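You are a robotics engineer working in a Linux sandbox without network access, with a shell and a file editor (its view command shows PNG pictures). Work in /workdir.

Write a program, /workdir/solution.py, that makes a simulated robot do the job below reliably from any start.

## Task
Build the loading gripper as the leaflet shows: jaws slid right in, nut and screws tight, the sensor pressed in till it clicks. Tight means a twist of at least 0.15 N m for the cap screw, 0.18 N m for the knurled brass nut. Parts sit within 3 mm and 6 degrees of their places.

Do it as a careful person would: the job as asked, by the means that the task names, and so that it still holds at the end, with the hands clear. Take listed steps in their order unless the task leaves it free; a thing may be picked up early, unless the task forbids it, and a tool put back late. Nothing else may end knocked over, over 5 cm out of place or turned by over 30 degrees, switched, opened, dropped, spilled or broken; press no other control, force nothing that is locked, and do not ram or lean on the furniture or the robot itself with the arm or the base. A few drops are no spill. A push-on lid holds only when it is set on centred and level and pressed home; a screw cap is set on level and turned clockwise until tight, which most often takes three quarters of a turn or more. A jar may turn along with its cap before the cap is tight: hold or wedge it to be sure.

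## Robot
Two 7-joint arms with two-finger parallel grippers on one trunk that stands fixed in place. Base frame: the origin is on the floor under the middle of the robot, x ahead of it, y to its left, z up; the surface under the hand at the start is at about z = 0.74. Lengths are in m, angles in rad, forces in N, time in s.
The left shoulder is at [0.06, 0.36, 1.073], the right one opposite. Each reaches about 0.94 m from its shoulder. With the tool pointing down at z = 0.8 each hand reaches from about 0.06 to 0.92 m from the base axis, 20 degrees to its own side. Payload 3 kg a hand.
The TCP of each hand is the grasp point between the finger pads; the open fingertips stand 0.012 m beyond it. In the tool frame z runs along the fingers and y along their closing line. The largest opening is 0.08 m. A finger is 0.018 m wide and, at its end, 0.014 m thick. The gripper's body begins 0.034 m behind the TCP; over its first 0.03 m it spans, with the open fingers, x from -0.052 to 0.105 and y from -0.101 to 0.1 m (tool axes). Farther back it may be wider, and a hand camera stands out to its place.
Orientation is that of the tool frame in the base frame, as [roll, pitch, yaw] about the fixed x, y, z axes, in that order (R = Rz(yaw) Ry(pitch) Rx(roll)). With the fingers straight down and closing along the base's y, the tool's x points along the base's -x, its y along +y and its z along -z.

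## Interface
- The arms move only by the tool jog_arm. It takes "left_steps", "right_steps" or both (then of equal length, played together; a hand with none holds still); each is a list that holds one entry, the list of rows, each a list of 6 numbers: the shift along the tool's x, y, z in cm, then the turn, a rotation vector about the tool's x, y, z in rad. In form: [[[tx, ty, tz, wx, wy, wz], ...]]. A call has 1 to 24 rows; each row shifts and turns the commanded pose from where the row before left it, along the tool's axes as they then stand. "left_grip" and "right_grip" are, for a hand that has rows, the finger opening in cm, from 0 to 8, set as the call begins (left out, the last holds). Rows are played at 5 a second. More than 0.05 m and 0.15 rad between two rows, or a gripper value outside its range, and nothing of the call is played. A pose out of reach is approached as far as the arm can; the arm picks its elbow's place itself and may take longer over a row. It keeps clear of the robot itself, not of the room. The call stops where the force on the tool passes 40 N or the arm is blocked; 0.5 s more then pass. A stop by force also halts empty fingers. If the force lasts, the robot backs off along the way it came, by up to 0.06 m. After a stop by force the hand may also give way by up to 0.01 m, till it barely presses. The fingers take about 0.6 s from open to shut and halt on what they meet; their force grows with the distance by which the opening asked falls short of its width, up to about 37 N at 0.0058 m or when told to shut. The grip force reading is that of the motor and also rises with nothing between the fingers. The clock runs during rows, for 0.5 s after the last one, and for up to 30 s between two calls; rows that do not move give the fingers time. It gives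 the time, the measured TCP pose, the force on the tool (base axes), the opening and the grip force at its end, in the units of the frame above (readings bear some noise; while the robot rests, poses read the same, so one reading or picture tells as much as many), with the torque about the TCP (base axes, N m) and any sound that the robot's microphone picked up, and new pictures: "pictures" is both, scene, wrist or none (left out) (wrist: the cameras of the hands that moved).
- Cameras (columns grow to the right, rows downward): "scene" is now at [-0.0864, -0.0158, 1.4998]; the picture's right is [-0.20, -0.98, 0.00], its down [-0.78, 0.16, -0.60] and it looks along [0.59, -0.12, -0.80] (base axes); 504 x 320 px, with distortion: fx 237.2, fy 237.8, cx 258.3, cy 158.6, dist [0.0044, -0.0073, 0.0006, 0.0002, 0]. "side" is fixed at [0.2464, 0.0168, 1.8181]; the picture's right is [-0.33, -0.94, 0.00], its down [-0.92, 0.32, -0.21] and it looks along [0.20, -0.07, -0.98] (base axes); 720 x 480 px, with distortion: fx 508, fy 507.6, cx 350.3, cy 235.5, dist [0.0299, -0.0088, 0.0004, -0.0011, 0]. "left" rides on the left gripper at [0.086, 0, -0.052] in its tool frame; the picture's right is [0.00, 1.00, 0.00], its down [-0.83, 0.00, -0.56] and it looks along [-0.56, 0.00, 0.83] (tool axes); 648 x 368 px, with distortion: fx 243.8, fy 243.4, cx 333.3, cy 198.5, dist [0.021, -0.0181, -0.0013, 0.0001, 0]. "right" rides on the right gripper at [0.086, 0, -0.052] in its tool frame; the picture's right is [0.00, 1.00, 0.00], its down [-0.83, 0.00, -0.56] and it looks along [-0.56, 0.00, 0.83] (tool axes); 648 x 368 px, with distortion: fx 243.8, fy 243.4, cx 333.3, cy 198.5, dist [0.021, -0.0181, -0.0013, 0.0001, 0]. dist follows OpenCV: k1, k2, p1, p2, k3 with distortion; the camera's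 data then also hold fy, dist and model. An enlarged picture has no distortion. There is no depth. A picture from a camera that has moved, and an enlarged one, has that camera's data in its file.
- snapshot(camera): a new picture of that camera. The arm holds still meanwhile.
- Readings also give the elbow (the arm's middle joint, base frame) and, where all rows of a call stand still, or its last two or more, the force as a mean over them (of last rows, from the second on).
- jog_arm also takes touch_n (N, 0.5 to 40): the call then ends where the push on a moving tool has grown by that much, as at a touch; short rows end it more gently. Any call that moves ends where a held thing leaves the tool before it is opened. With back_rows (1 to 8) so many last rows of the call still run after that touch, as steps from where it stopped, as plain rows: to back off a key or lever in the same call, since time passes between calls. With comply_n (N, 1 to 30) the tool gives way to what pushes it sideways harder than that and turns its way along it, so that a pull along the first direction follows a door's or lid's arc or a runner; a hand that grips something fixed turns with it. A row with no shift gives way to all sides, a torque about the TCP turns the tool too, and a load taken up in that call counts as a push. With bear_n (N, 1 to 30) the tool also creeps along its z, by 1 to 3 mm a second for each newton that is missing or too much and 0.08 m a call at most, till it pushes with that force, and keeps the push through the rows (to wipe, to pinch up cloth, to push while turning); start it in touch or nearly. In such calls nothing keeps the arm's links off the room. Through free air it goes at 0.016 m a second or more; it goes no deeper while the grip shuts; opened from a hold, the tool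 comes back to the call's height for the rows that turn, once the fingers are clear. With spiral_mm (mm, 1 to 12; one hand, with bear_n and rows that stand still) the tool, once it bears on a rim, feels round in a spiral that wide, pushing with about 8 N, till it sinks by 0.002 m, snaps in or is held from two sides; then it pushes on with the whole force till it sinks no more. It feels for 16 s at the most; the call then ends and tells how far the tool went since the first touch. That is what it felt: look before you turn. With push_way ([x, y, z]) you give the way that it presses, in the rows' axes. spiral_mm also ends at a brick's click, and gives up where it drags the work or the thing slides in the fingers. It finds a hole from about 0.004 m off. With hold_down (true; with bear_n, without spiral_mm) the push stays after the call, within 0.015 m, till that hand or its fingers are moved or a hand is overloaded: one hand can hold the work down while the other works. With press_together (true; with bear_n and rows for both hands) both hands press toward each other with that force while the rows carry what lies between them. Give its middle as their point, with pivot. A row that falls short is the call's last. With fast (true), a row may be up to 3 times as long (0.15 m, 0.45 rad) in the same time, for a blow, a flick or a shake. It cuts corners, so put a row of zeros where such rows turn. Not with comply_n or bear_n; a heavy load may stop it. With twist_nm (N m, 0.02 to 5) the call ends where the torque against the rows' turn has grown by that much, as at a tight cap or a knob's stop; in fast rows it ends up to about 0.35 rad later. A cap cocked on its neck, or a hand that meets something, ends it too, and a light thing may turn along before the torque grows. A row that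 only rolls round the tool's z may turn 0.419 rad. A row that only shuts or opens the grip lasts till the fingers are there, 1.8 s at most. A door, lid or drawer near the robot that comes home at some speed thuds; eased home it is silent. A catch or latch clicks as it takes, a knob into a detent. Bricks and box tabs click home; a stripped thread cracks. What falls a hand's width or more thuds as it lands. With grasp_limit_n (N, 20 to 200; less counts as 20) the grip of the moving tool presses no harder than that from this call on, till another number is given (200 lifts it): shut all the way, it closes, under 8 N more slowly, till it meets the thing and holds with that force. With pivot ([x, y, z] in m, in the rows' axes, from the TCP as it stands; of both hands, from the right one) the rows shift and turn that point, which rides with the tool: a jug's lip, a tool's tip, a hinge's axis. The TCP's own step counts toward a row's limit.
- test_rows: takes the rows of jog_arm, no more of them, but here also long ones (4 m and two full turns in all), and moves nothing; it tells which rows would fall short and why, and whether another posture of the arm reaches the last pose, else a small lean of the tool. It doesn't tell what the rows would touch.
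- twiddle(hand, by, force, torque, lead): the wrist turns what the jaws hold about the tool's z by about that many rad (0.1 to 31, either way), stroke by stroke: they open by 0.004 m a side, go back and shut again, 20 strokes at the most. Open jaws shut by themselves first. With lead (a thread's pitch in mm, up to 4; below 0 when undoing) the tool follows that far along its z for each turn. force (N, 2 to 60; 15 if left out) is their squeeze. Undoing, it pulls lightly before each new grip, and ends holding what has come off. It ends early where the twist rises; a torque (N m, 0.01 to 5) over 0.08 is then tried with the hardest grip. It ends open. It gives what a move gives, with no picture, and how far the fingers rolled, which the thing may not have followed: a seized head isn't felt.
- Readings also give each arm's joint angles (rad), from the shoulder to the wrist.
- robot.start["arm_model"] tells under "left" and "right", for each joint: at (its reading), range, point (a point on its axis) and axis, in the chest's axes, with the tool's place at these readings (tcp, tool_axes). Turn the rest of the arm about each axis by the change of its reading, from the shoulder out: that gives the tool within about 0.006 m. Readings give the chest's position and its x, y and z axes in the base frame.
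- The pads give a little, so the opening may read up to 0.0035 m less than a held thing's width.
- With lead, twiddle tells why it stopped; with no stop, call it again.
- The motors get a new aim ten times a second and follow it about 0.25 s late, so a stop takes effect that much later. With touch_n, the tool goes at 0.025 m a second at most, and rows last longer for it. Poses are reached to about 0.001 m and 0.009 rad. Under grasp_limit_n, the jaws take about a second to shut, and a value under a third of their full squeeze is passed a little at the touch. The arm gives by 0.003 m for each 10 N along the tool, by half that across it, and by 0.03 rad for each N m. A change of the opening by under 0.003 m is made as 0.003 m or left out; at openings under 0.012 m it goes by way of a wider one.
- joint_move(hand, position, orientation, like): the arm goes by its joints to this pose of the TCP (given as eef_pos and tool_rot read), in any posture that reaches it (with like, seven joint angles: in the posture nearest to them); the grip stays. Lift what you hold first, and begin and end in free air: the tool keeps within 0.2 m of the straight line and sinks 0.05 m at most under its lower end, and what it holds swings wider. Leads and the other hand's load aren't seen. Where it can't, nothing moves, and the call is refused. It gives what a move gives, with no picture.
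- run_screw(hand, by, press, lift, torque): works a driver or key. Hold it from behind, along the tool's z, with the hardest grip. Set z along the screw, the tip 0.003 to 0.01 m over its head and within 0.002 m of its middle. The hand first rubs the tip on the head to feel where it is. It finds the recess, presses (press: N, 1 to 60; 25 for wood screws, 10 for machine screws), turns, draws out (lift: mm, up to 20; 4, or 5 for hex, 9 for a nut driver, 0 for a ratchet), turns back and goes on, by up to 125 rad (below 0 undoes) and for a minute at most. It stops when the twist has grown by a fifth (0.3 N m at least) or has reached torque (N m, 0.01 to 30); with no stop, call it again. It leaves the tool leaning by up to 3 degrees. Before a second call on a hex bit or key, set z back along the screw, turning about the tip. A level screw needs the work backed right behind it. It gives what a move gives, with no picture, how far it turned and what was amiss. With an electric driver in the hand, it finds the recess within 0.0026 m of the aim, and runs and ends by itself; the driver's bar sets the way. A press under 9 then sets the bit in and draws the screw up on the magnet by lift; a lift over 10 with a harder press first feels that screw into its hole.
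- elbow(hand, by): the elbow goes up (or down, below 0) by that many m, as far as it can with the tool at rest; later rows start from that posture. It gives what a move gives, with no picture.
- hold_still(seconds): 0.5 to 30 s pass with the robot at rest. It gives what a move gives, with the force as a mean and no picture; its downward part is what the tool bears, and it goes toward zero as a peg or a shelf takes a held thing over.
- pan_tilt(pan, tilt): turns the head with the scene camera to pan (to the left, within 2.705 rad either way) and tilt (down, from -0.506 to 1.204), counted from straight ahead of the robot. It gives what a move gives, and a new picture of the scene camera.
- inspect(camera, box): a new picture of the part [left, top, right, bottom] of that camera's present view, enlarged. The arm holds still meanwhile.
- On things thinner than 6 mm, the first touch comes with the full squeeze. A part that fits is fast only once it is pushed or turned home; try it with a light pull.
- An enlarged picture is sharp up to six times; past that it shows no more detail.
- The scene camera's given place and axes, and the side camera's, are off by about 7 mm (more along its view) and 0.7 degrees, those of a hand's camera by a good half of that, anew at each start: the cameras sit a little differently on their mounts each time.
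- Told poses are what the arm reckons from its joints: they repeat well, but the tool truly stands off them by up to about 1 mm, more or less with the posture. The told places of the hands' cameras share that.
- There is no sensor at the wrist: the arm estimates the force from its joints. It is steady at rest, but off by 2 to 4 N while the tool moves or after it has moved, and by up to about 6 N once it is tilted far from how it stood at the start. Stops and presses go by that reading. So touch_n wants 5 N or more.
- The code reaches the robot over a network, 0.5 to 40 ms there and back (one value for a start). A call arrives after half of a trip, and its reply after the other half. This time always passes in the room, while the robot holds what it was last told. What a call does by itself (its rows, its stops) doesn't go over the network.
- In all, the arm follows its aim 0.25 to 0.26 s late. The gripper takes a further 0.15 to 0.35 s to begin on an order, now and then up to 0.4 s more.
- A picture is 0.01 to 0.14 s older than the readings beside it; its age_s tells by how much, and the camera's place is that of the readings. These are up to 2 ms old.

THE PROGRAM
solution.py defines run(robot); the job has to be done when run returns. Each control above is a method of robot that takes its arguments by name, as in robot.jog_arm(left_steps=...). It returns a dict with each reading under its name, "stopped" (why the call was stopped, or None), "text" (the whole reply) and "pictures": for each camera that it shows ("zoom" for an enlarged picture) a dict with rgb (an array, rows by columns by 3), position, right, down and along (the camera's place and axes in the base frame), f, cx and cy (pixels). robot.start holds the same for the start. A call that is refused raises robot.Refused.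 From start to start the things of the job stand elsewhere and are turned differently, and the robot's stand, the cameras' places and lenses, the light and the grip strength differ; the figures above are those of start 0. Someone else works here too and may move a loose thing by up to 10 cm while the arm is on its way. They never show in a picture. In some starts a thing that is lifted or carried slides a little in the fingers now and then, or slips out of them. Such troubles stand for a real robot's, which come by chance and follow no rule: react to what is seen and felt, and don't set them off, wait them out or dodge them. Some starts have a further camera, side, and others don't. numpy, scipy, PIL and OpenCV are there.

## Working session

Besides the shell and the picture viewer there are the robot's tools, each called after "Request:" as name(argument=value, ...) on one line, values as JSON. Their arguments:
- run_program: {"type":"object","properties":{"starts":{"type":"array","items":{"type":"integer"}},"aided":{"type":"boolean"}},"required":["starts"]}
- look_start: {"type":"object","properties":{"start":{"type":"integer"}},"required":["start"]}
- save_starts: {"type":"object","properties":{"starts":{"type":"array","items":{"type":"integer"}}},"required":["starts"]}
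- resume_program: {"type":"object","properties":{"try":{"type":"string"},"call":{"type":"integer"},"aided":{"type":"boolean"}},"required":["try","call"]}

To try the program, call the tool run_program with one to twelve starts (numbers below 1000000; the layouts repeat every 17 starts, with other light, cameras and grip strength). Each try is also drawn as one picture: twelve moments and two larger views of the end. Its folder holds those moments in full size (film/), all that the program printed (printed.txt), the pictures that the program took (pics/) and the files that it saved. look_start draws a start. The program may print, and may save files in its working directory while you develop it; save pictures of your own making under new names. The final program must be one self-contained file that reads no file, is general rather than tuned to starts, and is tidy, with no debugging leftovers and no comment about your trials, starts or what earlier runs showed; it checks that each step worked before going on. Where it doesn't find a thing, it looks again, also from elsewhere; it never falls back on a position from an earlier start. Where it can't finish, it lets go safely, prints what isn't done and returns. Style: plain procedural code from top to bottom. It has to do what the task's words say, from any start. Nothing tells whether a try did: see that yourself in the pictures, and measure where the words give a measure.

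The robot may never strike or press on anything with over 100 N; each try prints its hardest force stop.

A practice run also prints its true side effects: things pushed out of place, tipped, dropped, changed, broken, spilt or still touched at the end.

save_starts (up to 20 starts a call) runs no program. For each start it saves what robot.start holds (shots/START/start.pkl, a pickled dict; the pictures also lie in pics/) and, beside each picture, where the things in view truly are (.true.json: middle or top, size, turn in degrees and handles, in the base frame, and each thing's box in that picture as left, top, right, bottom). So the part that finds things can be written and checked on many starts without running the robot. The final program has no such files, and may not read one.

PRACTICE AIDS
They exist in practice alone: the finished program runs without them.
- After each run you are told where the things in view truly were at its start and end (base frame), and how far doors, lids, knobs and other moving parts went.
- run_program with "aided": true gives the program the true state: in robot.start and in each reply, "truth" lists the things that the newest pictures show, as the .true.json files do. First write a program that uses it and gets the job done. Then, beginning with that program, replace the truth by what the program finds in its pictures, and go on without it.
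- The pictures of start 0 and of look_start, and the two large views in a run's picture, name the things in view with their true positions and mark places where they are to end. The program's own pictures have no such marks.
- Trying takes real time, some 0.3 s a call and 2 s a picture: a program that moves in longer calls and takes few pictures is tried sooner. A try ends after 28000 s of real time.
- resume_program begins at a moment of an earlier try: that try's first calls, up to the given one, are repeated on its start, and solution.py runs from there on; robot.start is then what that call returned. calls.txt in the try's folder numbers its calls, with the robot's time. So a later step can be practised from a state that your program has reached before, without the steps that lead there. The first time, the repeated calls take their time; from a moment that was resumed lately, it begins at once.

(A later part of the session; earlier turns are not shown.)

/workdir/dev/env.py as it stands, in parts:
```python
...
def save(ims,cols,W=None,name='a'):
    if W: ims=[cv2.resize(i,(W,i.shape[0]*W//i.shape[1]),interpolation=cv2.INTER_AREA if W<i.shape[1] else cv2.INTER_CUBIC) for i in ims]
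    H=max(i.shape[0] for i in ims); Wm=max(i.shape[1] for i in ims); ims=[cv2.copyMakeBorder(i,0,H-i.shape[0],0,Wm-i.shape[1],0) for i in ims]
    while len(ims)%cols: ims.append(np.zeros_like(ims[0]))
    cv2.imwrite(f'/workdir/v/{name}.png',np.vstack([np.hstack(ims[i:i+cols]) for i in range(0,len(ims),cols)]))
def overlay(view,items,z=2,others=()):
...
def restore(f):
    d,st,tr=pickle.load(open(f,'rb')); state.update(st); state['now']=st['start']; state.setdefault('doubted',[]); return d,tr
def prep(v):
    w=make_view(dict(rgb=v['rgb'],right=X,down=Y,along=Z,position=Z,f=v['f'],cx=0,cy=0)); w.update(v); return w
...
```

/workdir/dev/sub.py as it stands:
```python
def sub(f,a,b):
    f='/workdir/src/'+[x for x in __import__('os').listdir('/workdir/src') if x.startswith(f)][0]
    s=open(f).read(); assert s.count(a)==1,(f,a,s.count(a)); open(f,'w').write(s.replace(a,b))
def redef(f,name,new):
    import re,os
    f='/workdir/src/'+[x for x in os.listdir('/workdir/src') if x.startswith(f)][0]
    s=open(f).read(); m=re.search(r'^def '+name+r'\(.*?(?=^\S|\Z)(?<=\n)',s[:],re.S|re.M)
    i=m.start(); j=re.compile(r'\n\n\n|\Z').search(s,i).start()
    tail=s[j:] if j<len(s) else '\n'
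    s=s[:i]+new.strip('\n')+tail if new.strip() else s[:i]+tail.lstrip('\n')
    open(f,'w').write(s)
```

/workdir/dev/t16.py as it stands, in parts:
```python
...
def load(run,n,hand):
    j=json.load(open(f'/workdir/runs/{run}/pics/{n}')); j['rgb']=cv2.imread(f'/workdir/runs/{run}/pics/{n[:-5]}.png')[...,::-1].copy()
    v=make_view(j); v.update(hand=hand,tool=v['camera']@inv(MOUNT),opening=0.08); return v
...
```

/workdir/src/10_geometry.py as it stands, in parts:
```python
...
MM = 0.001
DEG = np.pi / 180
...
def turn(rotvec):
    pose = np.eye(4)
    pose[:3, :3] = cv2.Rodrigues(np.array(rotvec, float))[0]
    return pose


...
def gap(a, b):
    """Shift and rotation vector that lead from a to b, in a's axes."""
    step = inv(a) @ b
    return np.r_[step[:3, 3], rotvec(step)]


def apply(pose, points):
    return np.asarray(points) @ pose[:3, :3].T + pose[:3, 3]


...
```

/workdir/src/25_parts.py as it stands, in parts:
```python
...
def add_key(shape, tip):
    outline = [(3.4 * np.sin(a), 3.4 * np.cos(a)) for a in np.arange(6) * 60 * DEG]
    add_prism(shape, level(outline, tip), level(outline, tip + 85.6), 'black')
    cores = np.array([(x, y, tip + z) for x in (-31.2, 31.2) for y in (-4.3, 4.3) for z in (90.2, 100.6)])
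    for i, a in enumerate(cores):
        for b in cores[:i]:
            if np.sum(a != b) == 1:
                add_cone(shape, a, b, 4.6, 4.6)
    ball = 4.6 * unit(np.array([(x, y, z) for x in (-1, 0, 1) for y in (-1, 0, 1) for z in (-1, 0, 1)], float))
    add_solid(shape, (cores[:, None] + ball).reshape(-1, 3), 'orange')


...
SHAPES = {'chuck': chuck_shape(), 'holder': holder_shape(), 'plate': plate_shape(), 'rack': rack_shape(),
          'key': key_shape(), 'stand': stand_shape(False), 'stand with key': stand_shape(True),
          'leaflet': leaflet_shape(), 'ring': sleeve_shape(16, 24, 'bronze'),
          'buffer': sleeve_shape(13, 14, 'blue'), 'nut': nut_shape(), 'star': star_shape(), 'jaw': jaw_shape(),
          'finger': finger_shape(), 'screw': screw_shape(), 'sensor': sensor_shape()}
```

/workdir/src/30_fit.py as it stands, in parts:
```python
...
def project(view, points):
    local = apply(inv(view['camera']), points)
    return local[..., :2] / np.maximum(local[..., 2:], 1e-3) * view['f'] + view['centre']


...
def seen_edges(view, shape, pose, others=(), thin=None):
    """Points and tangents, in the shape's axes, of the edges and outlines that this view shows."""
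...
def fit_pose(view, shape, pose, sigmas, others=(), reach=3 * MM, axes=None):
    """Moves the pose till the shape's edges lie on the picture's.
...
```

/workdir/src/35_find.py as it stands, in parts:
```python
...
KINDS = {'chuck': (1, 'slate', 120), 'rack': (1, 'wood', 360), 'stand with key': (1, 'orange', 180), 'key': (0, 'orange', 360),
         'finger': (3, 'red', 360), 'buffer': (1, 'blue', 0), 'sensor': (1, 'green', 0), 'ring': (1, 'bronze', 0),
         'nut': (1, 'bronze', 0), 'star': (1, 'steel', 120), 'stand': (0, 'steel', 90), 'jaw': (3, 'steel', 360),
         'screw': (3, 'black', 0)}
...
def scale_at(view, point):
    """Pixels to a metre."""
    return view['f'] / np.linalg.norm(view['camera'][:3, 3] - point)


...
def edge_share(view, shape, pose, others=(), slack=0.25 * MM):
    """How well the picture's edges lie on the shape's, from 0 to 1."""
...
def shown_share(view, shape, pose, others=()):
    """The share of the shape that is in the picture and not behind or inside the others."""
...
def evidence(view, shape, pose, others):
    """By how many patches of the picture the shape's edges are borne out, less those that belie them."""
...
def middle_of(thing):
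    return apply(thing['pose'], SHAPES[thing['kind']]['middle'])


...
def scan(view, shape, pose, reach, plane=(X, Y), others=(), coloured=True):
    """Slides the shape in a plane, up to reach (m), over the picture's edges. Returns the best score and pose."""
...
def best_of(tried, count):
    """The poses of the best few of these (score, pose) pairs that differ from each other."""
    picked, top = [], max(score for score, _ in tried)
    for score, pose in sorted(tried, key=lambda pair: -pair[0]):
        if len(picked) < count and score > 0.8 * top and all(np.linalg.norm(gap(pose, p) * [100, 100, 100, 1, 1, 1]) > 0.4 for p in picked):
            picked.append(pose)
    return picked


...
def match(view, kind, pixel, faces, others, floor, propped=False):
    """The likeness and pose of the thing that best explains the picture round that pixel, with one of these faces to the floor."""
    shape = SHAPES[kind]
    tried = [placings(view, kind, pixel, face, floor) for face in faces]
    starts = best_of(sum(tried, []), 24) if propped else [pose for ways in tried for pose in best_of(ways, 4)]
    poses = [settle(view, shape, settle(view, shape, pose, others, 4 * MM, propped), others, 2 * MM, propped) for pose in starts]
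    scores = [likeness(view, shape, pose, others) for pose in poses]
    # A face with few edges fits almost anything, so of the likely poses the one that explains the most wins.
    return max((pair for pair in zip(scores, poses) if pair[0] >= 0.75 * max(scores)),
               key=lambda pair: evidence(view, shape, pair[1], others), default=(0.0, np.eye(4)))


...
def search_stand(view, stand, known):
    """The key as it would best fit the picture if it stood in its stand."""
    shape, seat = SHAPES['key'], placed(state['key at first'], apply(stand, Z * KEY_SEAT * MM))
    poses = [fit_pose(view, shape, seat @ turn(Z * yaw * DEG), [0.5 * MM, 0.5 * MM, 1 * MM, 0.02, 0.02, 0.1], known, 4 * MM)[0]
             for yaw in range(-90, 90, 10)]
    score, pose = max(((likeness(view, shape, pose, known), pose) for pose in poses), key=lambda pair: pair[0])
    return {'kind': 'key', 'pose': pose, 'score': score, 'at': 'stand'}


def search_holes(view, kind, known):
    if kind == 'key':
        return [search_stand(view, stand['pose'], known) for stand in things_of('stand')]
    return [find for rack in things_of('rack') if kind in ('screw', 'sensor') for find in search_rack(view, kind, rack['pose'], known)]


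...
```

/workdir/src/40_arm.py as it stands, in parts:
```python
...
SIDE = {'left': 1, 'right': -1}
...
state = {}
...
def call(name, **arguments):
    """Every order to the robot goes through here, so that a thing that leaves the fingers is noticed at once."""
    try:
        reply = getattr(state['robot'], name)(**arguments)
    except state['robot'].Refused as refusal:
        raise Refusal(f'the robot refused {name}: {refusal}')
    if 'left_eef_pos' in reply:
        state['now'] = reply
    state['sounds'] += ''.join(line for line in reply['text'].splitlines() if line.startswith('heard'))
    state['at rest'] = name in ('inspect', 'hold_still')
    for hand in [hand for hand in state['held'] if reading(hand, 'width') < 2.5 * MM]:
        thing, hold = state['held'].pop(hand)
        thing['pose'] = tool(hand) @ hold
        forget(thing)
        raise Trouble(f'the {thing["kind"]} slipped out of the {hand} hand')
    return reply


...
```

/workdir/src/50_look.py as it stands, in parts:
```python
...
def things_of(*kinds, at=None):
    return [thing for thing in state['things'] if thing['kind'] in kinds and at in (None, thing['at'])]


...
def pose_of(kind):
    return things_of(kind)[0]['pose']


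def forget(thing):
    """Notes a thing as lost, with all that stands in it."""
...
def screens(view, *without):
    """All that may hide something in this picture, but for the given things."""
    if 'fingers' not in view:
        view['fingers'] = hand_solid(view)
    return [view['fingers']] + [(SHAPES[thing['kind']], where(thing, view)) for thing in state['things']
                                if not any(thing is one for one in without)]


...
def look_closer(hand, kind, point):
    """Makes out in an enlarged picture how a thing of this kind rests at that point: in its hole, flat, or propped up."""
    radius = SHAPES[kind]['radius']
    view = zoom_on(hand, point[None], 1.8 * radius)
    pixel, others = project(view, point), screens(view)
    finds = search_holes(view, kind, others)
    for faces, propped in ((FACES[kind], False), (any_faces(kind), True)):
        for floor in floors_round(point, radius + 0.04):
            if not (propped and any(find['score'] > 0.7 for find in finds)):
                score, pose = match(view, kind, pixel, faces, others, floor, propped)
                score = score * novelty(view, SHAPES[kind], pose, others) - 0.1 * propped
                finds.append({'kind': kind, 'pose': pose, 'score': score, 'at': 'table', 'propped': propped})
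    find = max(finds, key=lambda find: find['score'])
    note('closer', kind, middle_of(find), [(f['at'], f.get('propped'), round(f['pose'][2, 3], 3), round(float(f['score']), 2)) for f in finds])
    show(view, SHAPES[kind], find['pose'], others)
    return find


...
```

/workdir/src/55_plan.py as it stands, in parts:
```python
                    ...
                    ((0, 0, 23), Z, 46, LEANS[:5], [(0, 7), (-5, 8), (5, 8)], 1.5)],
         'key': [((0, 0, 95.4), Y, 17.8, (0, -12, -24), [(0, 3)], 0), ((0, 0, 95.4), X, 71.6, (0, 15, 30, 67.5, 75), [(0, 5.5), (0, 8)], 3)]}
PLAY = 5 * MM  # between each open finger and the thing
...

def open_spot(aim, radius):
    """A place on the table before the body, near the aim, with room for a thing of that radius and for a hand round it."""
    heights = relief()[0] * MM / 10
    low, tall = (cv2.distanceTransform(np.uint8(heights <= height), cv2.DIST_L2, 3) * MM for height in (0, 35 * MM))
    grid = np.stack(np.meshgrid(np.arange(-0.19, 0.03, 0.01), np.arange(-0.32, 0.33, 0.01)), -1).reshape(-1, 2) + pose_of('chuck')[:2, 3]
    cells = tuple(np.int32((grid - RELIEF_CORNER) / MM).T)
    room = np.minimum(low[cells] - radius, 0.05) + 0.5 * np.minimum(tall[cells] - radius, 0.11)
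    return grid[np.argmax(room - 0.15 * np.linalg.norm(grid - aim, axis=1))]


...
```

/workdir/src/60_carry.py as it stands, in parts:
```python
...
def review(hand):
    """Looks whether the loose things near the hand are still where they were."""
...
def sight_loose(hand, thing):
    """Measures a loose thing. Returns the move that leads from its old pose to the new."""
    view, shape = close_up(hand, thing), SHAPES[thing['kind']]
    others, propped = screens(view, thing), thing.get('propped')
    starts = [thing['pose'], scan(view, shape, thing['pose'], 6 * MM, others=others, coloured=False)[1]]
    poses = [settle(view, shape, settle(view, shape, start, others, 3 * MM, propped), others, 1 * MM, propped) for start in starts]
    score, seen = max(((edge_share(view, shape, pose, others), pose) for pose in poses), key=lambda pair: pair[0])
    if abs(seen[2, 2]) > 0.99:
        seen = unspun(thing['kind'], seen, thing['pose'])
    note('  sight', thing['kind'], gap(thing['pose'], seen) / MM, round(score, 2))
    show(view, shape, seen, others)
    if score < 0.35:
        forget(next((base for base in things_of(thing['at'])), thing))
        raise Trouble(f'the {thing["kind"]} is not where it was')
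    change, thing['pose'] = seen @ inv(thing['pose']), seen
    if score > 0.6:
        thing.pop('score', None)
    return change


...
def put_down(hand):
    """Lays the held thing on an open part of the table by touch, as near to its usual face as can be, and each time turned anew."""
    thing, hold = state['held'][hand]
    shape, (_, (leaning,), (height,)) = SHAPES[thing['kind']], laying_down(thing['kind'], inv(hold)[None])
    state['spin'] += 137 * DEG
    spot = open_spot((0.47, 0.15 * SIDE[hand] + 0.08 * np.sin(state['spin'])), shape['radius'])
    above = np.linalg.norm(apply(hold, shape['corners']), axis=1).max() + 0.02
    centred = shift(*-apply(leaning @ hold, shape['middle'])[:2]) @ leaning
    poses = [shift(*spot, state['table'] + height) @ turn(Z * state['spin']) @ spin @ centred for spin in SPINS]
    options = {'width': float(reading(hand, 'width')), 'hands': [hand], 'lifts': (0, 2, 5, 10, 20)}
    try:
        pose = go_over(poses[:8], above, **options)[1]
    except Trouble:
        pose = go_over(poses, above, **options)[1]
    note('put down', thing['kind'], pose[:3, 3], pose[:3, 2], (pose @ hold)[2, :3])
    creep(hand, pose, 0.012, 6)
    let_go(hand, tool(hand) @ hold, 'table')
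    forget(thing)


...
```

```bash
cd /workdir; sed -n '/=== DROP KEY 2/,/=== DROP screw/p' runs/044_start2/log.txt | grep -v "arrive" | sed 's/np.float64//g' | cut -c1-230 | head -50; echo; sed -n '/=== DROP KEY 0/,/=== DROP KEY 1/p' runs/044_start5/log.txt | grep -v "arrive" | sed 's/np.float64//g' | cut -c1-230 | head -30; echo;  sed -n '/=== DROP KEY 1/,/=== DROP KEY 2/p' runs/044_start14/log.txt | grep -v "arrive\|creep\|sight" | sed 's/np.float64//g' | cut -c1-230 | head -20
```

```text
[341 c199] === DROP KEY 2
[345 c203]    truth scene [('key stand', [0.633, -0.251, 0.76]), ('cross-handled hex key', [0.553, -0.22, 0.749])]
[345 c204]    truth right [('key stand', [0.633, -0.251, 0.76]), ('cross-handled hex key', [0.553, -0.22, 0.749])]
[349 c208] closer key [ 0.552 -0.219  0.747] [('stand', None, (0.746), 0.07), ('table', False, (0.743), 0.85), ('table', False, (0.777), 0.71), ('table', False, (0.784), 0.68)]
[349 c208] found key [ 0.552 -0.219  0.747] 1 0.85
[349 c208] clearing key right 1.48 1.49 [ 0.552 -0.219  0.747] 0.008 10 3077
[362 c212]   sight key [ 0.536 -1.072 -1.296 -2.324 -3.491 -0.186] 0.91
[364 c215]   sight key [ 0.317  0.211 -0.215 -6.543 -1.033  2.444] 0.81
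[367 c217]   creep [-0.07  -0.086  0.382 -0.605  3.419  1.774] [-1.9 -1.2  2.7] 
[368 c218]   creep [ 0.037  0.014  0.91  -0.605  3.419  1.774] [-1.6 -0.9  3.1] 
[369 c219]   grip 5.199999999999999 30.9 [-1.6 -1.1  2.4]
[374 c221] put down key [ 0.338 -0.173  0.754] [-0.164 -0.057 -0.985] [-0.002 -0.998  0.062]
[384 c223]   creep [-0.504  0.074  1.454 -1.461 -1.466  4.904] [0.  0.4 3.7] stopped in row 15 (right hand): the force on the tool change
[390 c230] closer key [ 0.318 -0.179  0.746] [('stand', None, (0.746), 0.0), ('table', False, (0.743), 0.92), ('table', False, (0.747), 0.9)]
[390 c230] found key [ 0.318 -0.179  0.746] -71 0.92
[390 c230] plan key right to stand 9.14 [ 0.318 -0.179  0.746] tilts [19, 68] grip [ 0.    -7.391 98.461]
[402 c234]   sight key [ 0.519 -0.55   0.536 -0.947  2.199 -0.001] 0.92
[405 c237]   sight key [-0.32  -0.426  0.324 -6.356  3.855  2.158] 0.74
[407 c239]   creep [ 0.333  0.111  0.285 -1.006 -2.472  4.044] [ 0.4 -0.3  2.7] 
[408 c240]   creep [-0.052  0.17   0.525 -1.006 -2.472  4.044] [ 0.5 -0.6  2.9] 
[410 c241]   grip 71.49999999999999 31.1 [ 0.4 -0.6  2.7]
[414 c244]   held [  5.939   0.008  -3.806  -2.175 170.433   3.837] 0.69 71.49999999999999
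[414 c245]   held [ 0.028  0.     0.175  1.483 13.948  2.174] 0.8 71.49999999999999
[414 c245] onward key right to stand 1.65
[420 c249]   held [ 0.124  0.032  0.048 -1.303  8.66   2.49 ] 0.81 71.49999999999999
[425 c253]   creep [-8.368  0.49   4.527  3.02  -3.863  2.495] [-3.3 -2.   0.7] stopped in row 6 (right hand): the force on the tool changed
[427 c254]   creep [-7.92  -0.12   5.026  1.348 -2.871  3.598] [-3.5 -2.2  0.7] stopped in row 6 (right hand): the force on the tool changed
[438 c255] STOP jog_arm stopped in row 3 (right hand): it sank and bears again, or is held from two sides; the commanded pose is now the measured one
[438 c255]   spiral [ -8.921   2.369 -40.32 ] stopped in row 3 (right hand): it sank and bears again, or is held from two sides; the commanded pose is now the measured one
[439 c257]   held [ 2.772  0.009 -2.416  2.325  1.304 -7.673] 0.68 71.49999999999999
[439 c257] TROUBLE the key has slid in the fingers
[442 c258]   creep [ 0.353  0.309 -0.004 -0.    -0.997 -0.081] [-2.8 -3.4 -1.7] 
[445 c261]   held [-0.15  -0.017  0.109  0.762 -0.037  4.49 ] 0.71 71.49999999999999
[445 c261] onward key right to stand 1.63
[447 c265]   held [ 0.073  0.002 -0.025  2.21  -0.217  6.39 ] 0.71 71.49999999999999
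[452 c267]   creep [-0.011  0.355  0.196 -1.759 -1.002 -0.163] [-2.6 -2.4  2.1] 
[454 c268]   creep [-0.183 -0.577  2.274 -2.099  3.96   2.122] [-6.5 -1.3  4.9] 
[455 c269]   creep [-0.384 -0.704  1.783 -2.097  5.96   2.159] [-6.7 -0.5  4.9] 
[459 c272] plan key right to stand 1.02 [ 0.632 -0.25   0.799] tilts [0, 0] grip [ 0.   0.  98.4]
[464 c276]   sight key [-3.549  5.998 -0.298 -1.033  0.069 -6.056] 0.37
[467 c279]   sight key [-8.025  2.944  0.421  0.046 -0.836 -4.824] 0.29
[467 c279] TROUBLE the key is not where it was
[475 c284] closer key [ 0.613 -0.221  0.747] [('table', False, (0.744), 0.74)]
[475 c284] found key [ 0.613 -0.221  0.747] -146 0.64
[604 c373] TROUBLE the key's stand is nowhere to be seen
[668 c419] TROUBLE the key's stand is nowhere to be seen
[736 c465] TROUBLE the key's stand is nowhere to be seen
[757 c470]   sight screw [ 0.586 -0.209 -0.039 -9.71   0.616  1.612] 0.85
[760 c473]   sight screw [-0.328 -0.156  0.437 -0.115 -5.751  0.019] 0.94
[762 c475]   creep [ 2.027  0.392  8.186 -1.146 -4.853  1.995] [-0.8 -0.5  1.2] stopped in row 3 (right hand): the force on the tool changed

[114 c62] === DROP KEY 0
[118 c66]    truth scene [('cross-handled hex key', [0.58, -0.311, 0.799]), ('key stand', [0.579, -0.313, 0.76])]
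[118 c67]    truth right [('cross-handled hex key', [0.58, -0.311, 0.799]), ('key stand', [0.579, -0.313, 0.76])]
[122 c71] closer key [ 0.583 -0.308  0.829] [('stand', None, (0.746), 0.58), ('table', False, (0.845), 0.39), ('table', False, (0.885), 0.51), ('table', True, (0.744), 0.62), ('table', True, (0.777), 0.77)]
[122 c71] found key [ 0.583 -0.308  0.829] -81 0.77
[122 c71] plan key right to stand 0.5 [ 0.583 -0.308  0.829] tilts [11, 0] grip [ 0.   0.  98.4]
[158 c75]   sight key [ -4.1     4.135  -0.913  37.845 -23.122  -4.975] 0.48
[161 c78]   sight key [-4.681 -0.325 -0.65  15.372 25.108  7.497] 0.23
[161 c78] TROUBLE the key is not where it was
[166 c83] closer key [ 0.583 -0.312  0.828] [('stand', None, (0.746), 0.67), ('table', False, (0.845), 0.31), ('table', False, (0.885), 0.53), ('table', True, (0.743), 0.52), ('table', True, (0.776), 0.77)]
[166 c83] found key [ 0.583 -0.312  0.828] -84 0.67
[166 c83] plan key right to stand 0.51 [ 0.583 -0.312  0.828] tilts [12, 0] grip [ 0.   0.  98.4]
[204 c88]   sight key [  1.316  -0.252  -0.915 -21.015  21.973   1.851] 0.42
[206 c91]   sight key [ 4.789  0.875 -0.119  9.007  1.843 -0.991] 0.33
[206 c91] TROUBLE the key is not where it was
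[212 c96] closer key [ 0.581 -0.311  0.798] [('stand', None, (0.746), 0.67), ('table', False, (0.845), 0.36), ('table', False, (0.885), 0.54), ('table', True, (0.744), 0.57), ('table', True, (0.777), 0.63)]
[212 c96] found key [ 0.581 -0.311  0.798] 97 0.47
[212 c96] plan key right to stand 0.21 [ 0.581 -0.311  0.798] tilts [2, 0] grip [ 0.   0.  98.4]
[249 c101]   sight key [ 0.504 -0.157 -0.727 -0.515 -1.11  -1.914] 0.94
[252 c104]   sight key [ 0.418  0.036 -0.041 -0.206 -3.848 -2.313] 0.96
[254 c106]   creep [ 0.223  0.347 -0.208  0.416 -6.056  4.19 ] [ 0.6 -1.8  3.3] 
[255 c107]   creep [ 0.279  0.543  0.399  0.416 -6.056  4.19 ] [ 1.3 -1.7  3.4] 
[256 c108]   grip 17.5 32.7 [ 0.4 -1.5  3.1]
[260 c110] === DROP KEY 1

[141 c84] === DROP KEY 1
[145 c88]    truth scene [('key stand', [0.712, -0.098, 0.76]), ('cross-handled hex key', [0.674, -0.134, 0.749])]
[145 c89]    truth right [('key stand', [0.712, -0.098, 0.76]), ('cross-handled hex key', [0.674, -0.134, 0.749])]
[150 c93] closer key [ 0.674 -0.135  0.749] [('stand', None, (0.746), 0.11), ('table', False, (0.749), 0.94), ('table', False, (0.784), 0.73), ('table', False, (0.777), 0.77)]
[150 c93] found key [ 0.674 -0.135  0.749] 39 0.94
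[150 c93] clearing key right 1.91 2.22 [ 0.674 -0.135  0.749] 0.02 0 1796
[169 c104]   grip 19.5 27.0 [ 0.8 -0.2  2.7]
[172 c105] TROUBLE no hand can get there
[174 c106] put down key [ 0.409 -0.194  0.753] [ 0.  0. -1.] [ 0.    -1.    -0.001]
[192 c116] closer key [ 0.424 -0.243  0.747] [('stand', None, (0.746), 0.0), ('table', False, (0.743), 0.66), ('table', True, (0.739), 0.77)]
[192 c116] found key [ 0.424 -0.243  0.747] -10 0.77
[192 c116] plan key right to stand 9.68 [ 0.424 -0.243  0.747] tilts [10, 75] grip [ 0.    -7.727 97.471]
[239 c128]   grip 71.49999999999999 26.9 [-0.9  1.   1.3]
[242 c131]   held [-1.273  0.124  2.819  3.2    2.59   2.522] 0.84 71.49999999999999
[242 c132]   held [ 1.562 -0.016 -1.356 -0.881 51.659 -1.451] 0.91 71.49999999999999
[242 c132] onward key right to stand 2.4
[244 c133] REFUSED [ 2.278  1.257 -2.096  2.487  0.885  1.41   1.457] [ 0.702  0.401 -0.085  1.739 -1.371  1.217 -1.074] [ 0.429 -0.2    1.09 ] [ 0.705 -0.092  1.09 ]
[252 c138]   base stand [ 0.089 -1.644  0.476  0.048 -0.113 -2.519] 0.89
[252 c139]   held [-0.036 -0.02   0.01  -0.94  -2.66   0.699] 0.89 71.49999999999999
[263 c146] plan key right to stand 0.34 [ 0.713 -0.098  0.799] tilts [0, 0] grip [ 0.   0.  98.4]
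```

```bash
cd /workdir; cat > dev/t20.py <<'E'
exec(open('/workdir/dev/env.py').read())
save([cv2.imread(f'/workdir/runs/{a.split(":")[0]}/s{int(a.split(":")[1]):04d}.jpg') for a in sys.argv[2:]],int(sys.argv[1]),1440//int(sys.argv[1]))
E
python3 dev/t20.py 3 044_start2:{244,249,257,265,276,284} 044_start5:{71,96,101}
```

```text
(no output)
```

View /workdir/v/a.png

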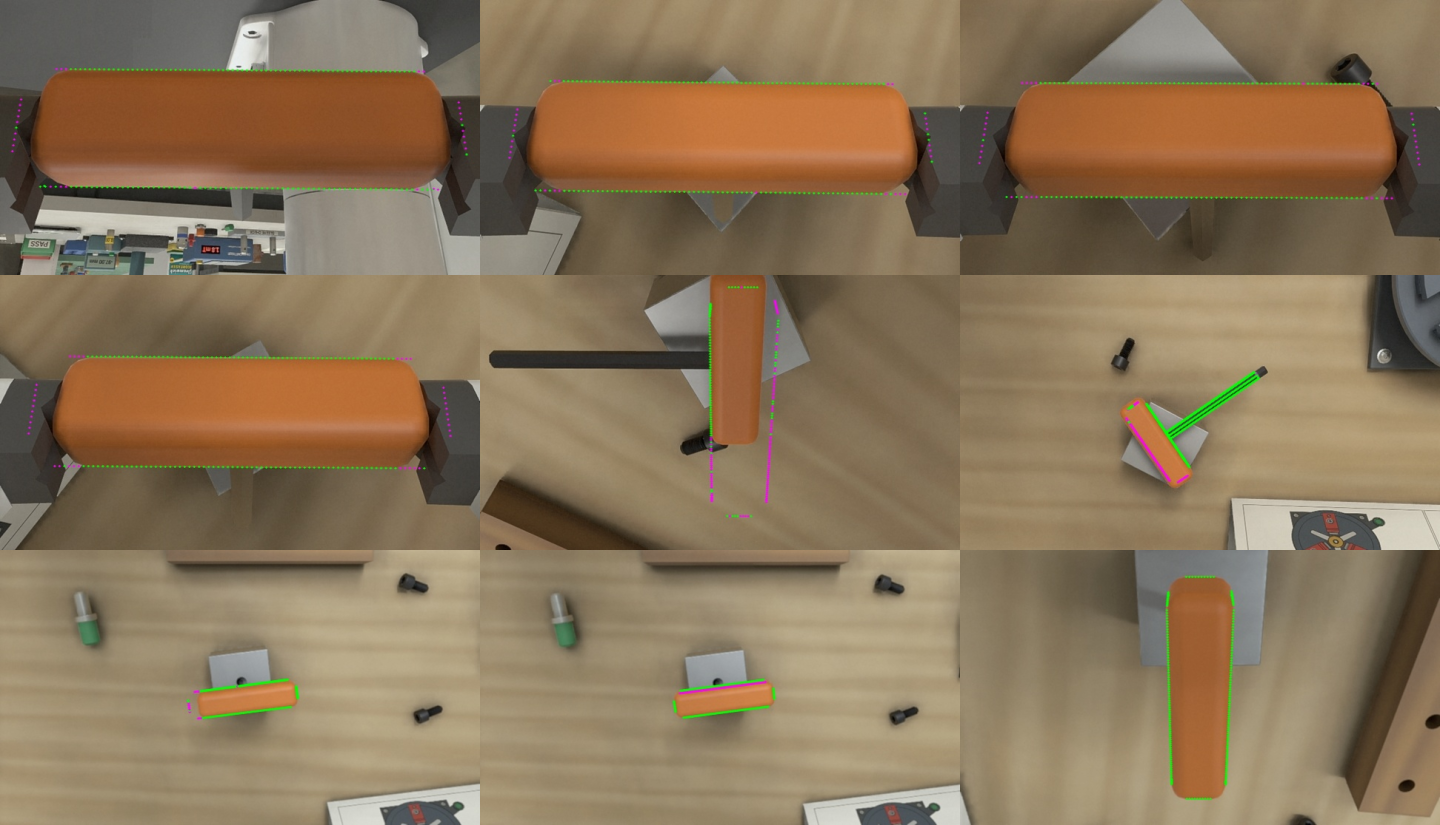

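```bash
cd /workdir; sed -n '/=== DROP KEY 1/,/missed/p' runs/044_start2/log.txt | grep -v "arrive" | sed 's/np.float64//g' | cut -c1-230 | tail -9; cat > /tmp/ed.py <<'E'
exec(open('dev/sub.py').read())
sub('55',"(0, 15, 30, 67.5, 75)","(0, 15, 30, 75)")
sub('35',"""    poses = [fit_pose(view, shape, seat @ turn(Z * yaw * DEG), [0.5 * MM, 0.5 * MM, 1 * MM, 0.02, 0.02, 0.1], known, 4 * MM)[0]
             for yaw in range(-90, 90, 10)]
""","""    starts = best_of([scan(view, shape, seat @ turn(Z * yaw * DEG), 5 * MM, others=known) for yaw in range(-90, 90, 5)], 4)
    poses = [fit_pose(view, shape, start, [1 * MM] * 3 + [0.02, 0.02, 0.1], known, 2 * MM)[0] for start in starts]
""")
sub('60',"""        forget(next((base for base in things_of(thing['at'])), thing))
""","""        forget(thing)
        review(hand)
""")
sub('60',"""    if score < 0.35:
        thing['puts'] = np.inf
""","""    swung = thing['kind'] == 'key' and np.all(seen_edges(view, shape, seen)[0][:, 2] > 15 * MM)  # its tip is behind its handle
    if score < 0.35 or swung:
        thing['puts'] = np.inf
""")
sub('55',"def open_spot(aim, radius):","def open_spot(hand, aim, radius):")
sub('55',"""    cells = tuple(""","""    grid = grid[grid[:, 1] * SIDE[hand] > -0.15]
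    cells = tuple(""")
sub('60',"spot = open_spot((0.47,","spot = open_spot(hand, (0.47,")
E
python3 /tmp/ed.py; cat > dev/t23.py <<'E'
exec(open('/workdir/dev/env.py').read())
def show(*a): pass
def trial(R,n):
    global zoom_on
    R='/workdir/runs/'+R+'/'
    m=max(k for k in (int(f.split('look')[1][:-4]) for f in glob.glob(R+'look*.pkl')) if k<n)
    restore(R+f'look{m}.pkl')
    v,kind,pose,things,held=pickle.load(open(R+f's{n:04d}.pkl','rb')); v=prep(v); state['lost']=[{'kind':kind}]
    zoom_on=lambda *a: v
    t0=time.time(); f=look_closer(v['hand'],kind,apply(pose,SHAPES[kind]['filling'][KINDS[kind][1]]).mean(0)); print('   ',round(time.time()-t0),'s')
    return overlay(v,[(SHAPES[kind],f['pose'])],1,screens(v))
save([trial(a.split(':')[0],int(a.split(':')[1])) for a in sys.argv[1:]],3,480)
E
python3 dev/t23.py 044_start5:{71,83,96} | sed 's/np.float64//g'; grep -h "closer key" runs/044*/log.txt | sed 's/np.float64//g' | cut -c1-200 | grep -E "\('stand', None, \([0-9.]*\), 0.[4-9]"
```

```text
[154 c93] closer key [ 0.467 -0.249  0.775] [('stand', None, (0.746), 0.0), ('table', False, (0.845), 0.5), ('table', False, (0.771), 0.7)]
[154 c93] found key [ 0.467 -0.249  0.775] -108 0.7
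[154 c93] plan key right to stand 9.01 [ 0.467 -0.249  0.775] tilts [19, 68] grip [ 0.    -5.081 97.505]
[165 c97]   sight key [-1.267 -0.354  4.855 -0.685 32.49  -0.337] 0.59
[168 c100]   sight key [-1.12  -1.163 -4.779 -1.502 23.266  3.734] 0.57
[170 c102]   creep [-0.127  0.099  0.012  3.051 -0.583 -0.84 ] [0.4 0.2 2.7] 
[172 c103]   creep [-0.336  0.263 -0.127  5.051 -0.582 -0.841] [0.  0.2 2.5] 
[173 c104]   grip 0.0 21.0 [0.  0.1 2.3]
[173 c104] TROUBLE the fingers missed the key
closer key [ 0.585 -0.307  0.829] [('stand', None, (0.746), 0.67), ('table', False, (0.845), 0.39), ('table', False, (0.885), 0.5), ('table', False, (0.873), 0.4), ('table', True, (0.744), 0.57), ('table', True, (0.778), 0.79)]
    81 s
closer key [ 0.583 -0.309  0.822] [('stand', None, (0.746), 0.66), ('table', False, (0.845), 0.31), ('table', False, (0.885), 0.53), ('table', False, (0.873), 0.5), ('table', True, (0.743), 0.52), ('table', True, (0.777), 0.6), ('table', True, (0.77), 0.77)]
    111 s
closer key [ 0.585 -0.312  0.828] [('stand', None, (0.746), 0.67), ('table', False, (0.845), 0.33), ('table', False, (0.885), 0.54), ('table', True, (0.746), 0.5), ('table', True, (0.777), 0.71)]
    73 s
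[123 c71] closer key [ 0.594 -0.291  0.799] [('stand', None, (0.747), 0.69), ('table', False, (0.845), 0.18), ('table', False, (0.885), 0.49), ('table', True, (0.747), 0.73)]
[120 c71] closer key [ 0.711 -0.097  0.798] [('stand', None, (0.745), 0.79), ('table', False, (0.743), 0.29), ('table', False, (0.789), 0.42)]
[126 c71] closer key [ 0.631 -0.251  0.799] [('stand', None, (0.746), 0.72), ('table', False, (0.845), 0.33), ('table', False, (0.885), 0.53)]
[122 c71] closer key [ 0.583 -0.308  0.829] [('stand', None, (0.746), 0.58), ('table', False, (0.845), 0.39), ('table', False, (0.885), 0.51), ('table', True, (0.744), 0.62), ('table', True, (0.777), 
[166 c83] closer key [ 0.583 -0.312  0.828] [('stand', None, (0.746), 0.67), ('table', False, (0.845), 0.31), ('table', False, (0.885), 0.53), ('table', True, (0.743), 0.52), ('table', True, (0.776), 
[212 c96] closer key [ 0.581 -0.311  0.798] [('stand', None, (0.746), 0.67), ('table', False, (0.845), 0.36), ('table', False, (0.885), 0.54), ('table', True, (0.744), 0.57), ('table', True, (0.777), 
```

```bash
cd /workdir; cat > dev/t24.py <<'E'
exec(open('/workdir/dev/env.py').read())
R='/workdir/runs/044_start5/'
restore(R+'look70.pkl')
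v,kind,pose,things,held=pickle.load(open(R+'s0071.pkl','rb')); v=prep(v)
f=search_holes(v,'key',screens(v))[0]; print(f['score'],gap(pose_of('stand'),f['pose'])/MM, scale_at(v,middle_of(f))*MM, v['camera'][:3,3], edge_share(v,SHAPES['key'],f['pose'],screens(v)),shown_share(v,SHAPES['key'],f['pose'],screens(v)))
a=overlay(v,[(SHAPES['key'],f['pose'])],4,screens(v)); b=overlay(v,[],4); c=overlay(v,[(SHAPES['key'],pose)],4,screens(v))
u,w=np.int32(project(v,middle_of(f))*4)
save([im[w-250:w+300,u-350:u+350] for im in (a,b,c)],2,700)
E
python3 dev/t24.py
```

```text
0.674403101068745 [ 3.978 -3.334  5.842 -2.38  -5.142 12.897] 1.6565028981877112 [ 0.514 -0.316  1.188] 0.674403101068745 0.9333333333333333
```

View /workdir/v/a.png

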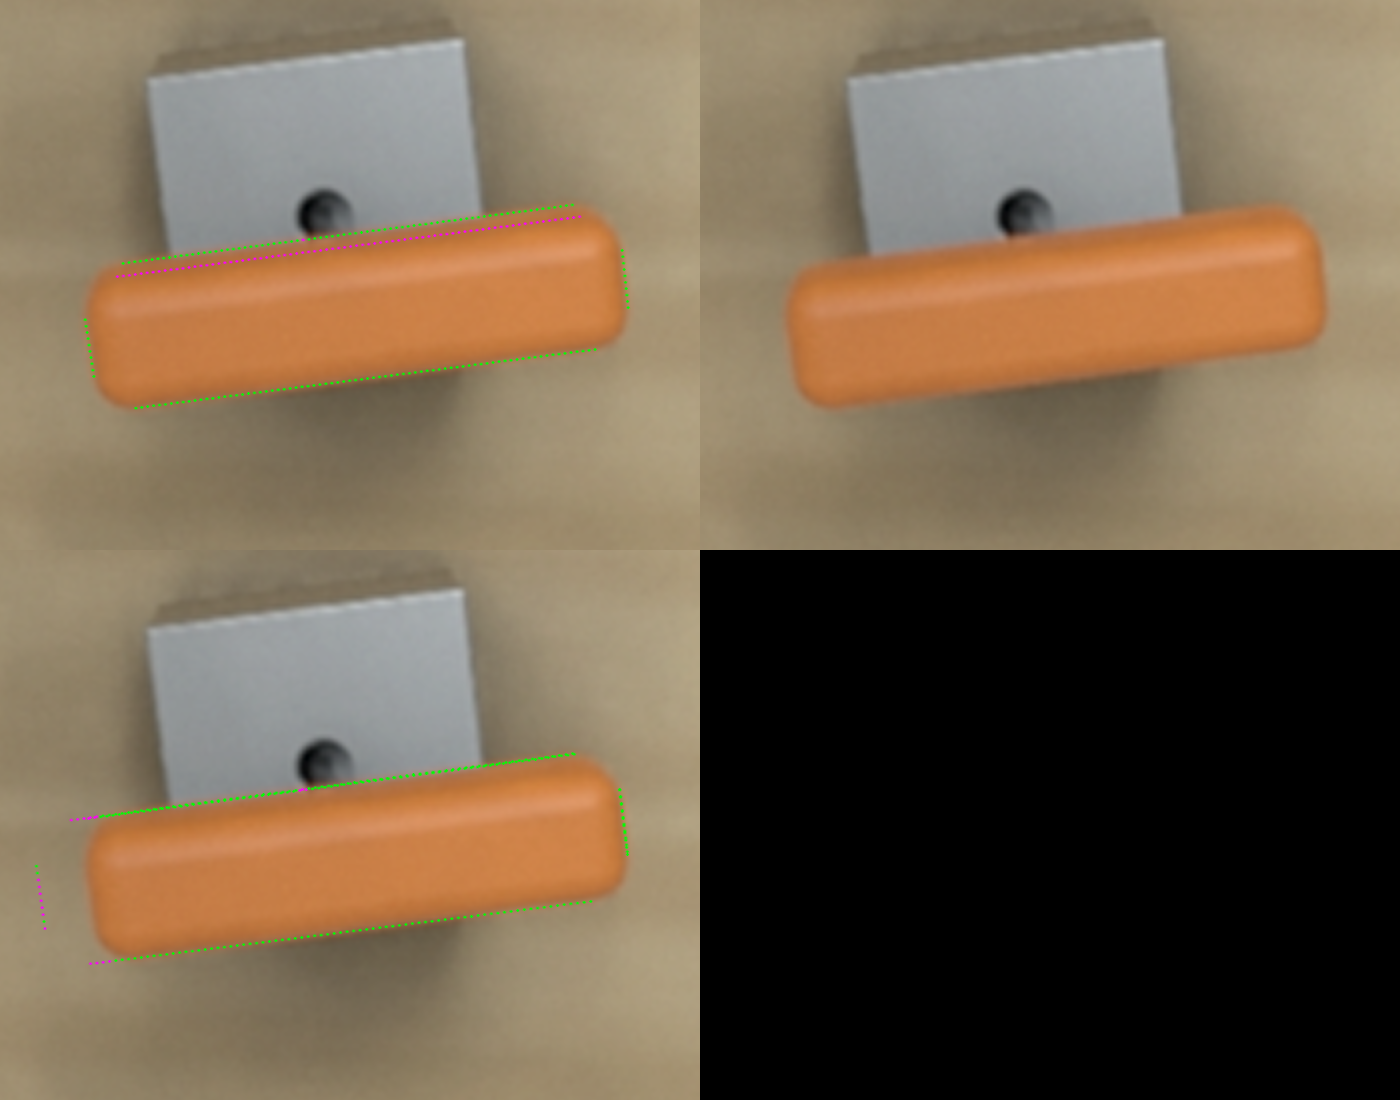

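```bash
cd /workdir; sed -i 's/    ball = 4.6 \* unit/    ball = 4.71 * unit/' src/25_parts.py; python3 dev/t23.py 044_start5:{71,83,96} 044_start11:71 044_start2:{71,93} 044_start14:{71,93,116}| sed 's/np.float64//g'
```

```text
closer key [ 0.582 -0.309  0.798] [('stand', None, (0.746), 0.97), ('table', False, (0.845), 0.42), ('table', False, (0.885), 0.43), ('table', False, (0.873), 0.42)]
    3 s
closer key [ 0.582 -0.309  0.799] [('stand', None, (0.746), 0.96), ('table', False, (0.845), 0.36), ('table', False, (0.885), 0.46), ('table', False, (0.873), 0.34)]
    3 s
closer key [ 0.582 -0.31   0.799] [('stand', None, (0.746), 0.97), ('table', False, (0.845), 0.38), ('table', False, (0.885), 0.53)]
    2 s
closer key [ 0.592 -0.292  0.798] [('stand', None, (0.745), 0.93), ('table', False, (0.845), 0.28), ('table', False, (0.885), 0.46)]
    2 s
closer key [ 0.631 -0.251  0.798] [('stand', None, (0.745), 0.94), ('table', False, (0.845), 0.38), ('table', False, (0.885), 0.45)]
    2 sTraceback (most recent call last):
  File "/workdir/dev/t23.py", line 12, in <module>
    save([trial(a.split(':')[0],int(a.split(':')[1])) for a in sys.argv[1:]],3,480)
          ~~~~~^^^^^^^^^^^^^^^^^^^^^^^^^^^^^^^^^^^^^^
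  File "/workdir/dev/t23.py", line 10, in trial
    t0=time.time(); f=look_closer(v['hand'],kind,apply(pose,SHAPES[kind]['filling'][KINDS[kind][1]]).mean(0)); print('   ',round(time.time()-t0),'s')
                      ~~~~~~~~~~~^^^^^^^^^^^^^^^^^^^^^^^^^^^^^^^^^^^^^^^^^^^^^^^^^^^^^^^^^^^^^^^^^^^^^^^^^^^^
  File "/workdir/src/50_look.py", line 158, in look_closer
    finds = search_holes(view, kind, others)
  File "/workdir/src/35_find.py", line 294, in search_holes
    return [search_stand(view, stand['pose'], known) for stand in things_of('stand')]
            ~~~~~~~~~~~~^^^^^^^^^^^^^^^^^^^^^^^^^^^^
  File "/workdir/src/35_find.py", line 288, in search_stand
    score, pose = max(((likeness(view, shape, pose, known), pose) for pose in poses), key=lambda pair: pair[0])
                  ~~~^^^^^^^^^^^^^^^^^^^^^^^^^^^^^^^^^^^^^^^^^^^^^^^^^^^^^^^^^^^^^^^^^^^^^^^^^^^^^^^^^^^^^^^^^^
ValueError: max() iterable argument is empty
```

View /workdir/v/a.png

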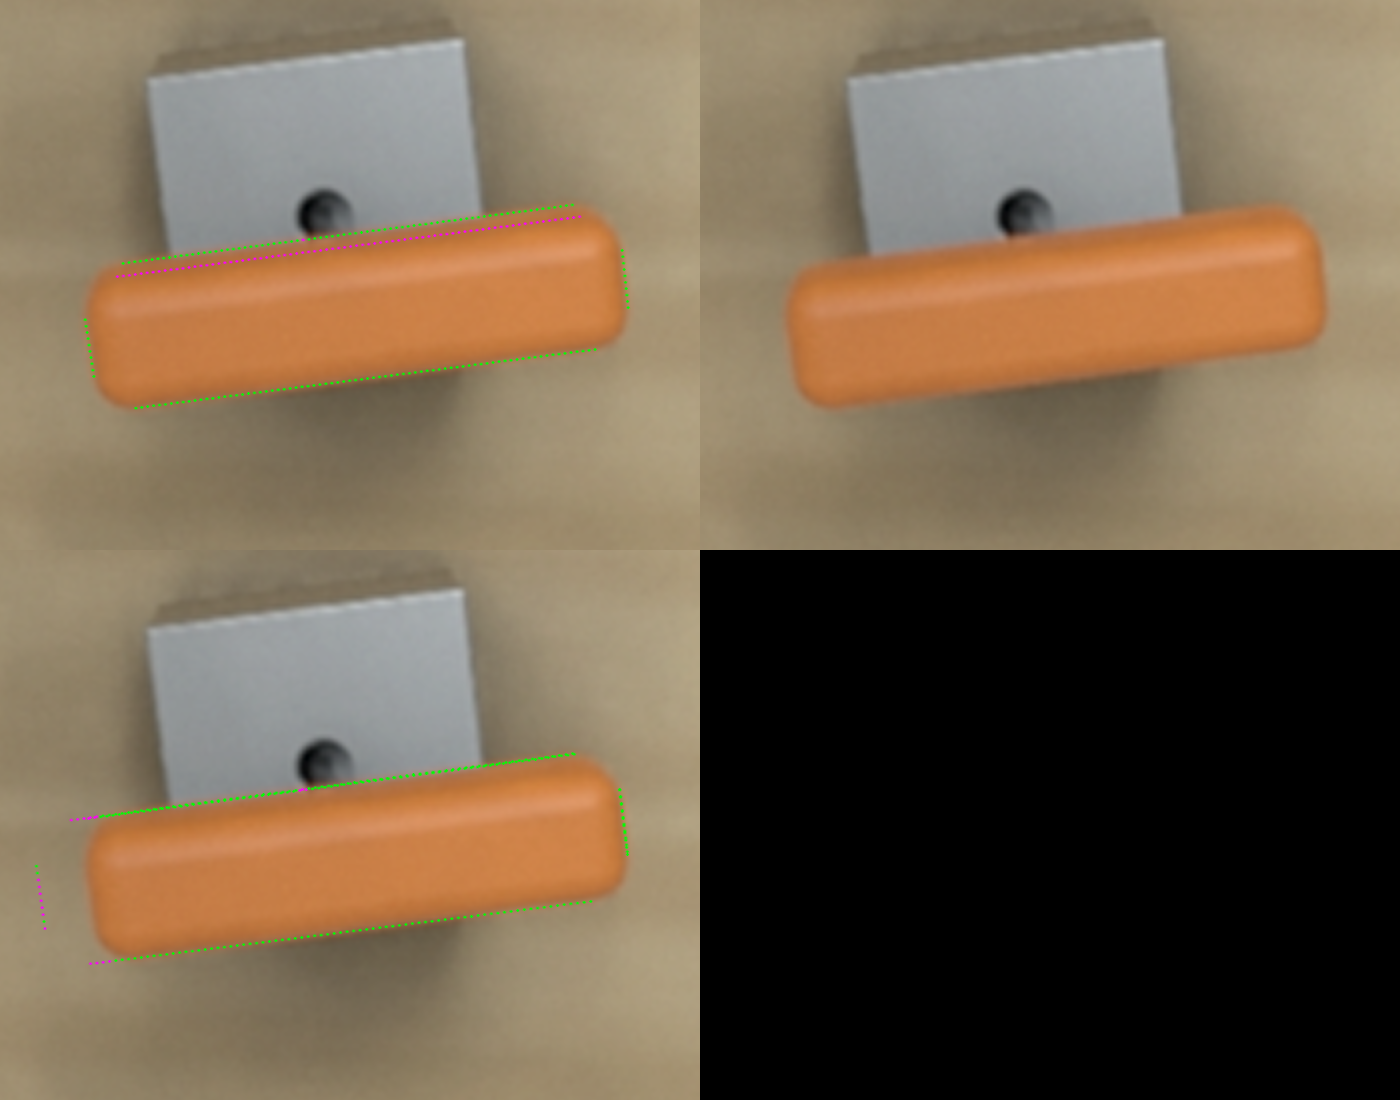

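```bash
cd /workdir; cat > /tmp/ed.py <<'E'
exec(open('dev/sub.py').read())
sub('35',"score > 0.8 * top and all(","score >= 0.8 * top and all(")
sub('35',"""               key=lambda pair: evidence(view, shape, pair[1], others), default=(0.0, np.eye(4)))""","""               key=lambda pair: evidence(view, shape, pair[1], others))""")
sub('50',"any(find['score'] > 0.7 for find in finds)","any(find['score'] > 0.8 for find in finds)")
E
python3 /tmp/ed.py; grep "truth" runs/044_start2/log.txt | sed -n 3p;  python3 dev/t23.py 044_start2:{93,208,230} 044_start14:{71,93,116}| sed 's/np.float64//g'
```

```text
[151 c88]    truth scene [('key stand', [0.633, -0.251, 0.76]), ('cross-handled hex key', [0.472, -0.251, 0.778])]
closer key [ 0.471 -0.25   0.779] [('stand', None, (0.746), 0.0), ('table', False, (0.749), 0.61), ('table', False, (0.771), 0.74), ('table', True, (0.811), 0.83)]
    38 s
closer key [ 0.552 -0.219  0.749] [('stand', None, (0.746), 0.08), ('table', False, (0.749), 0.88), ('table', False, (0.784), 0.68), ('table', False, (0.777), 0.75)]
    4 s
closer key [ 0.318 -0.179  0.747] [('stand', None, (0.746), 0.0), ('table', False, (0.743), 0.92), ('table', False, (0.777), 0.83)]
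    3 s
closer key [ 0.713 -0.097  0.796] [('stand', None, (0.745), 0.77), ('table', False, (0.743), 0.32), ('table', False, (0.784), 0.44), ('table', True, (0.743), 0.81)]
    41 s
closer key [ 0.674 -0.135  0.747] [('stand', None, (0.746), 0.11), ('table', False, (0.744), 0.94), ('table', False, (0.771), 0.83), ('table', False, (0.784), 0.77)]
    4 s
closer key [ 0.424 -0.243  0.749] [('stand', None, (0.746), 0.0), ('table', False, (0.743), 0.67), ('table', False, (0.755), 0.75), ('table', True, (0.739), 0.76), ('table', True, (0.74), 0.77)]
    75 s
```

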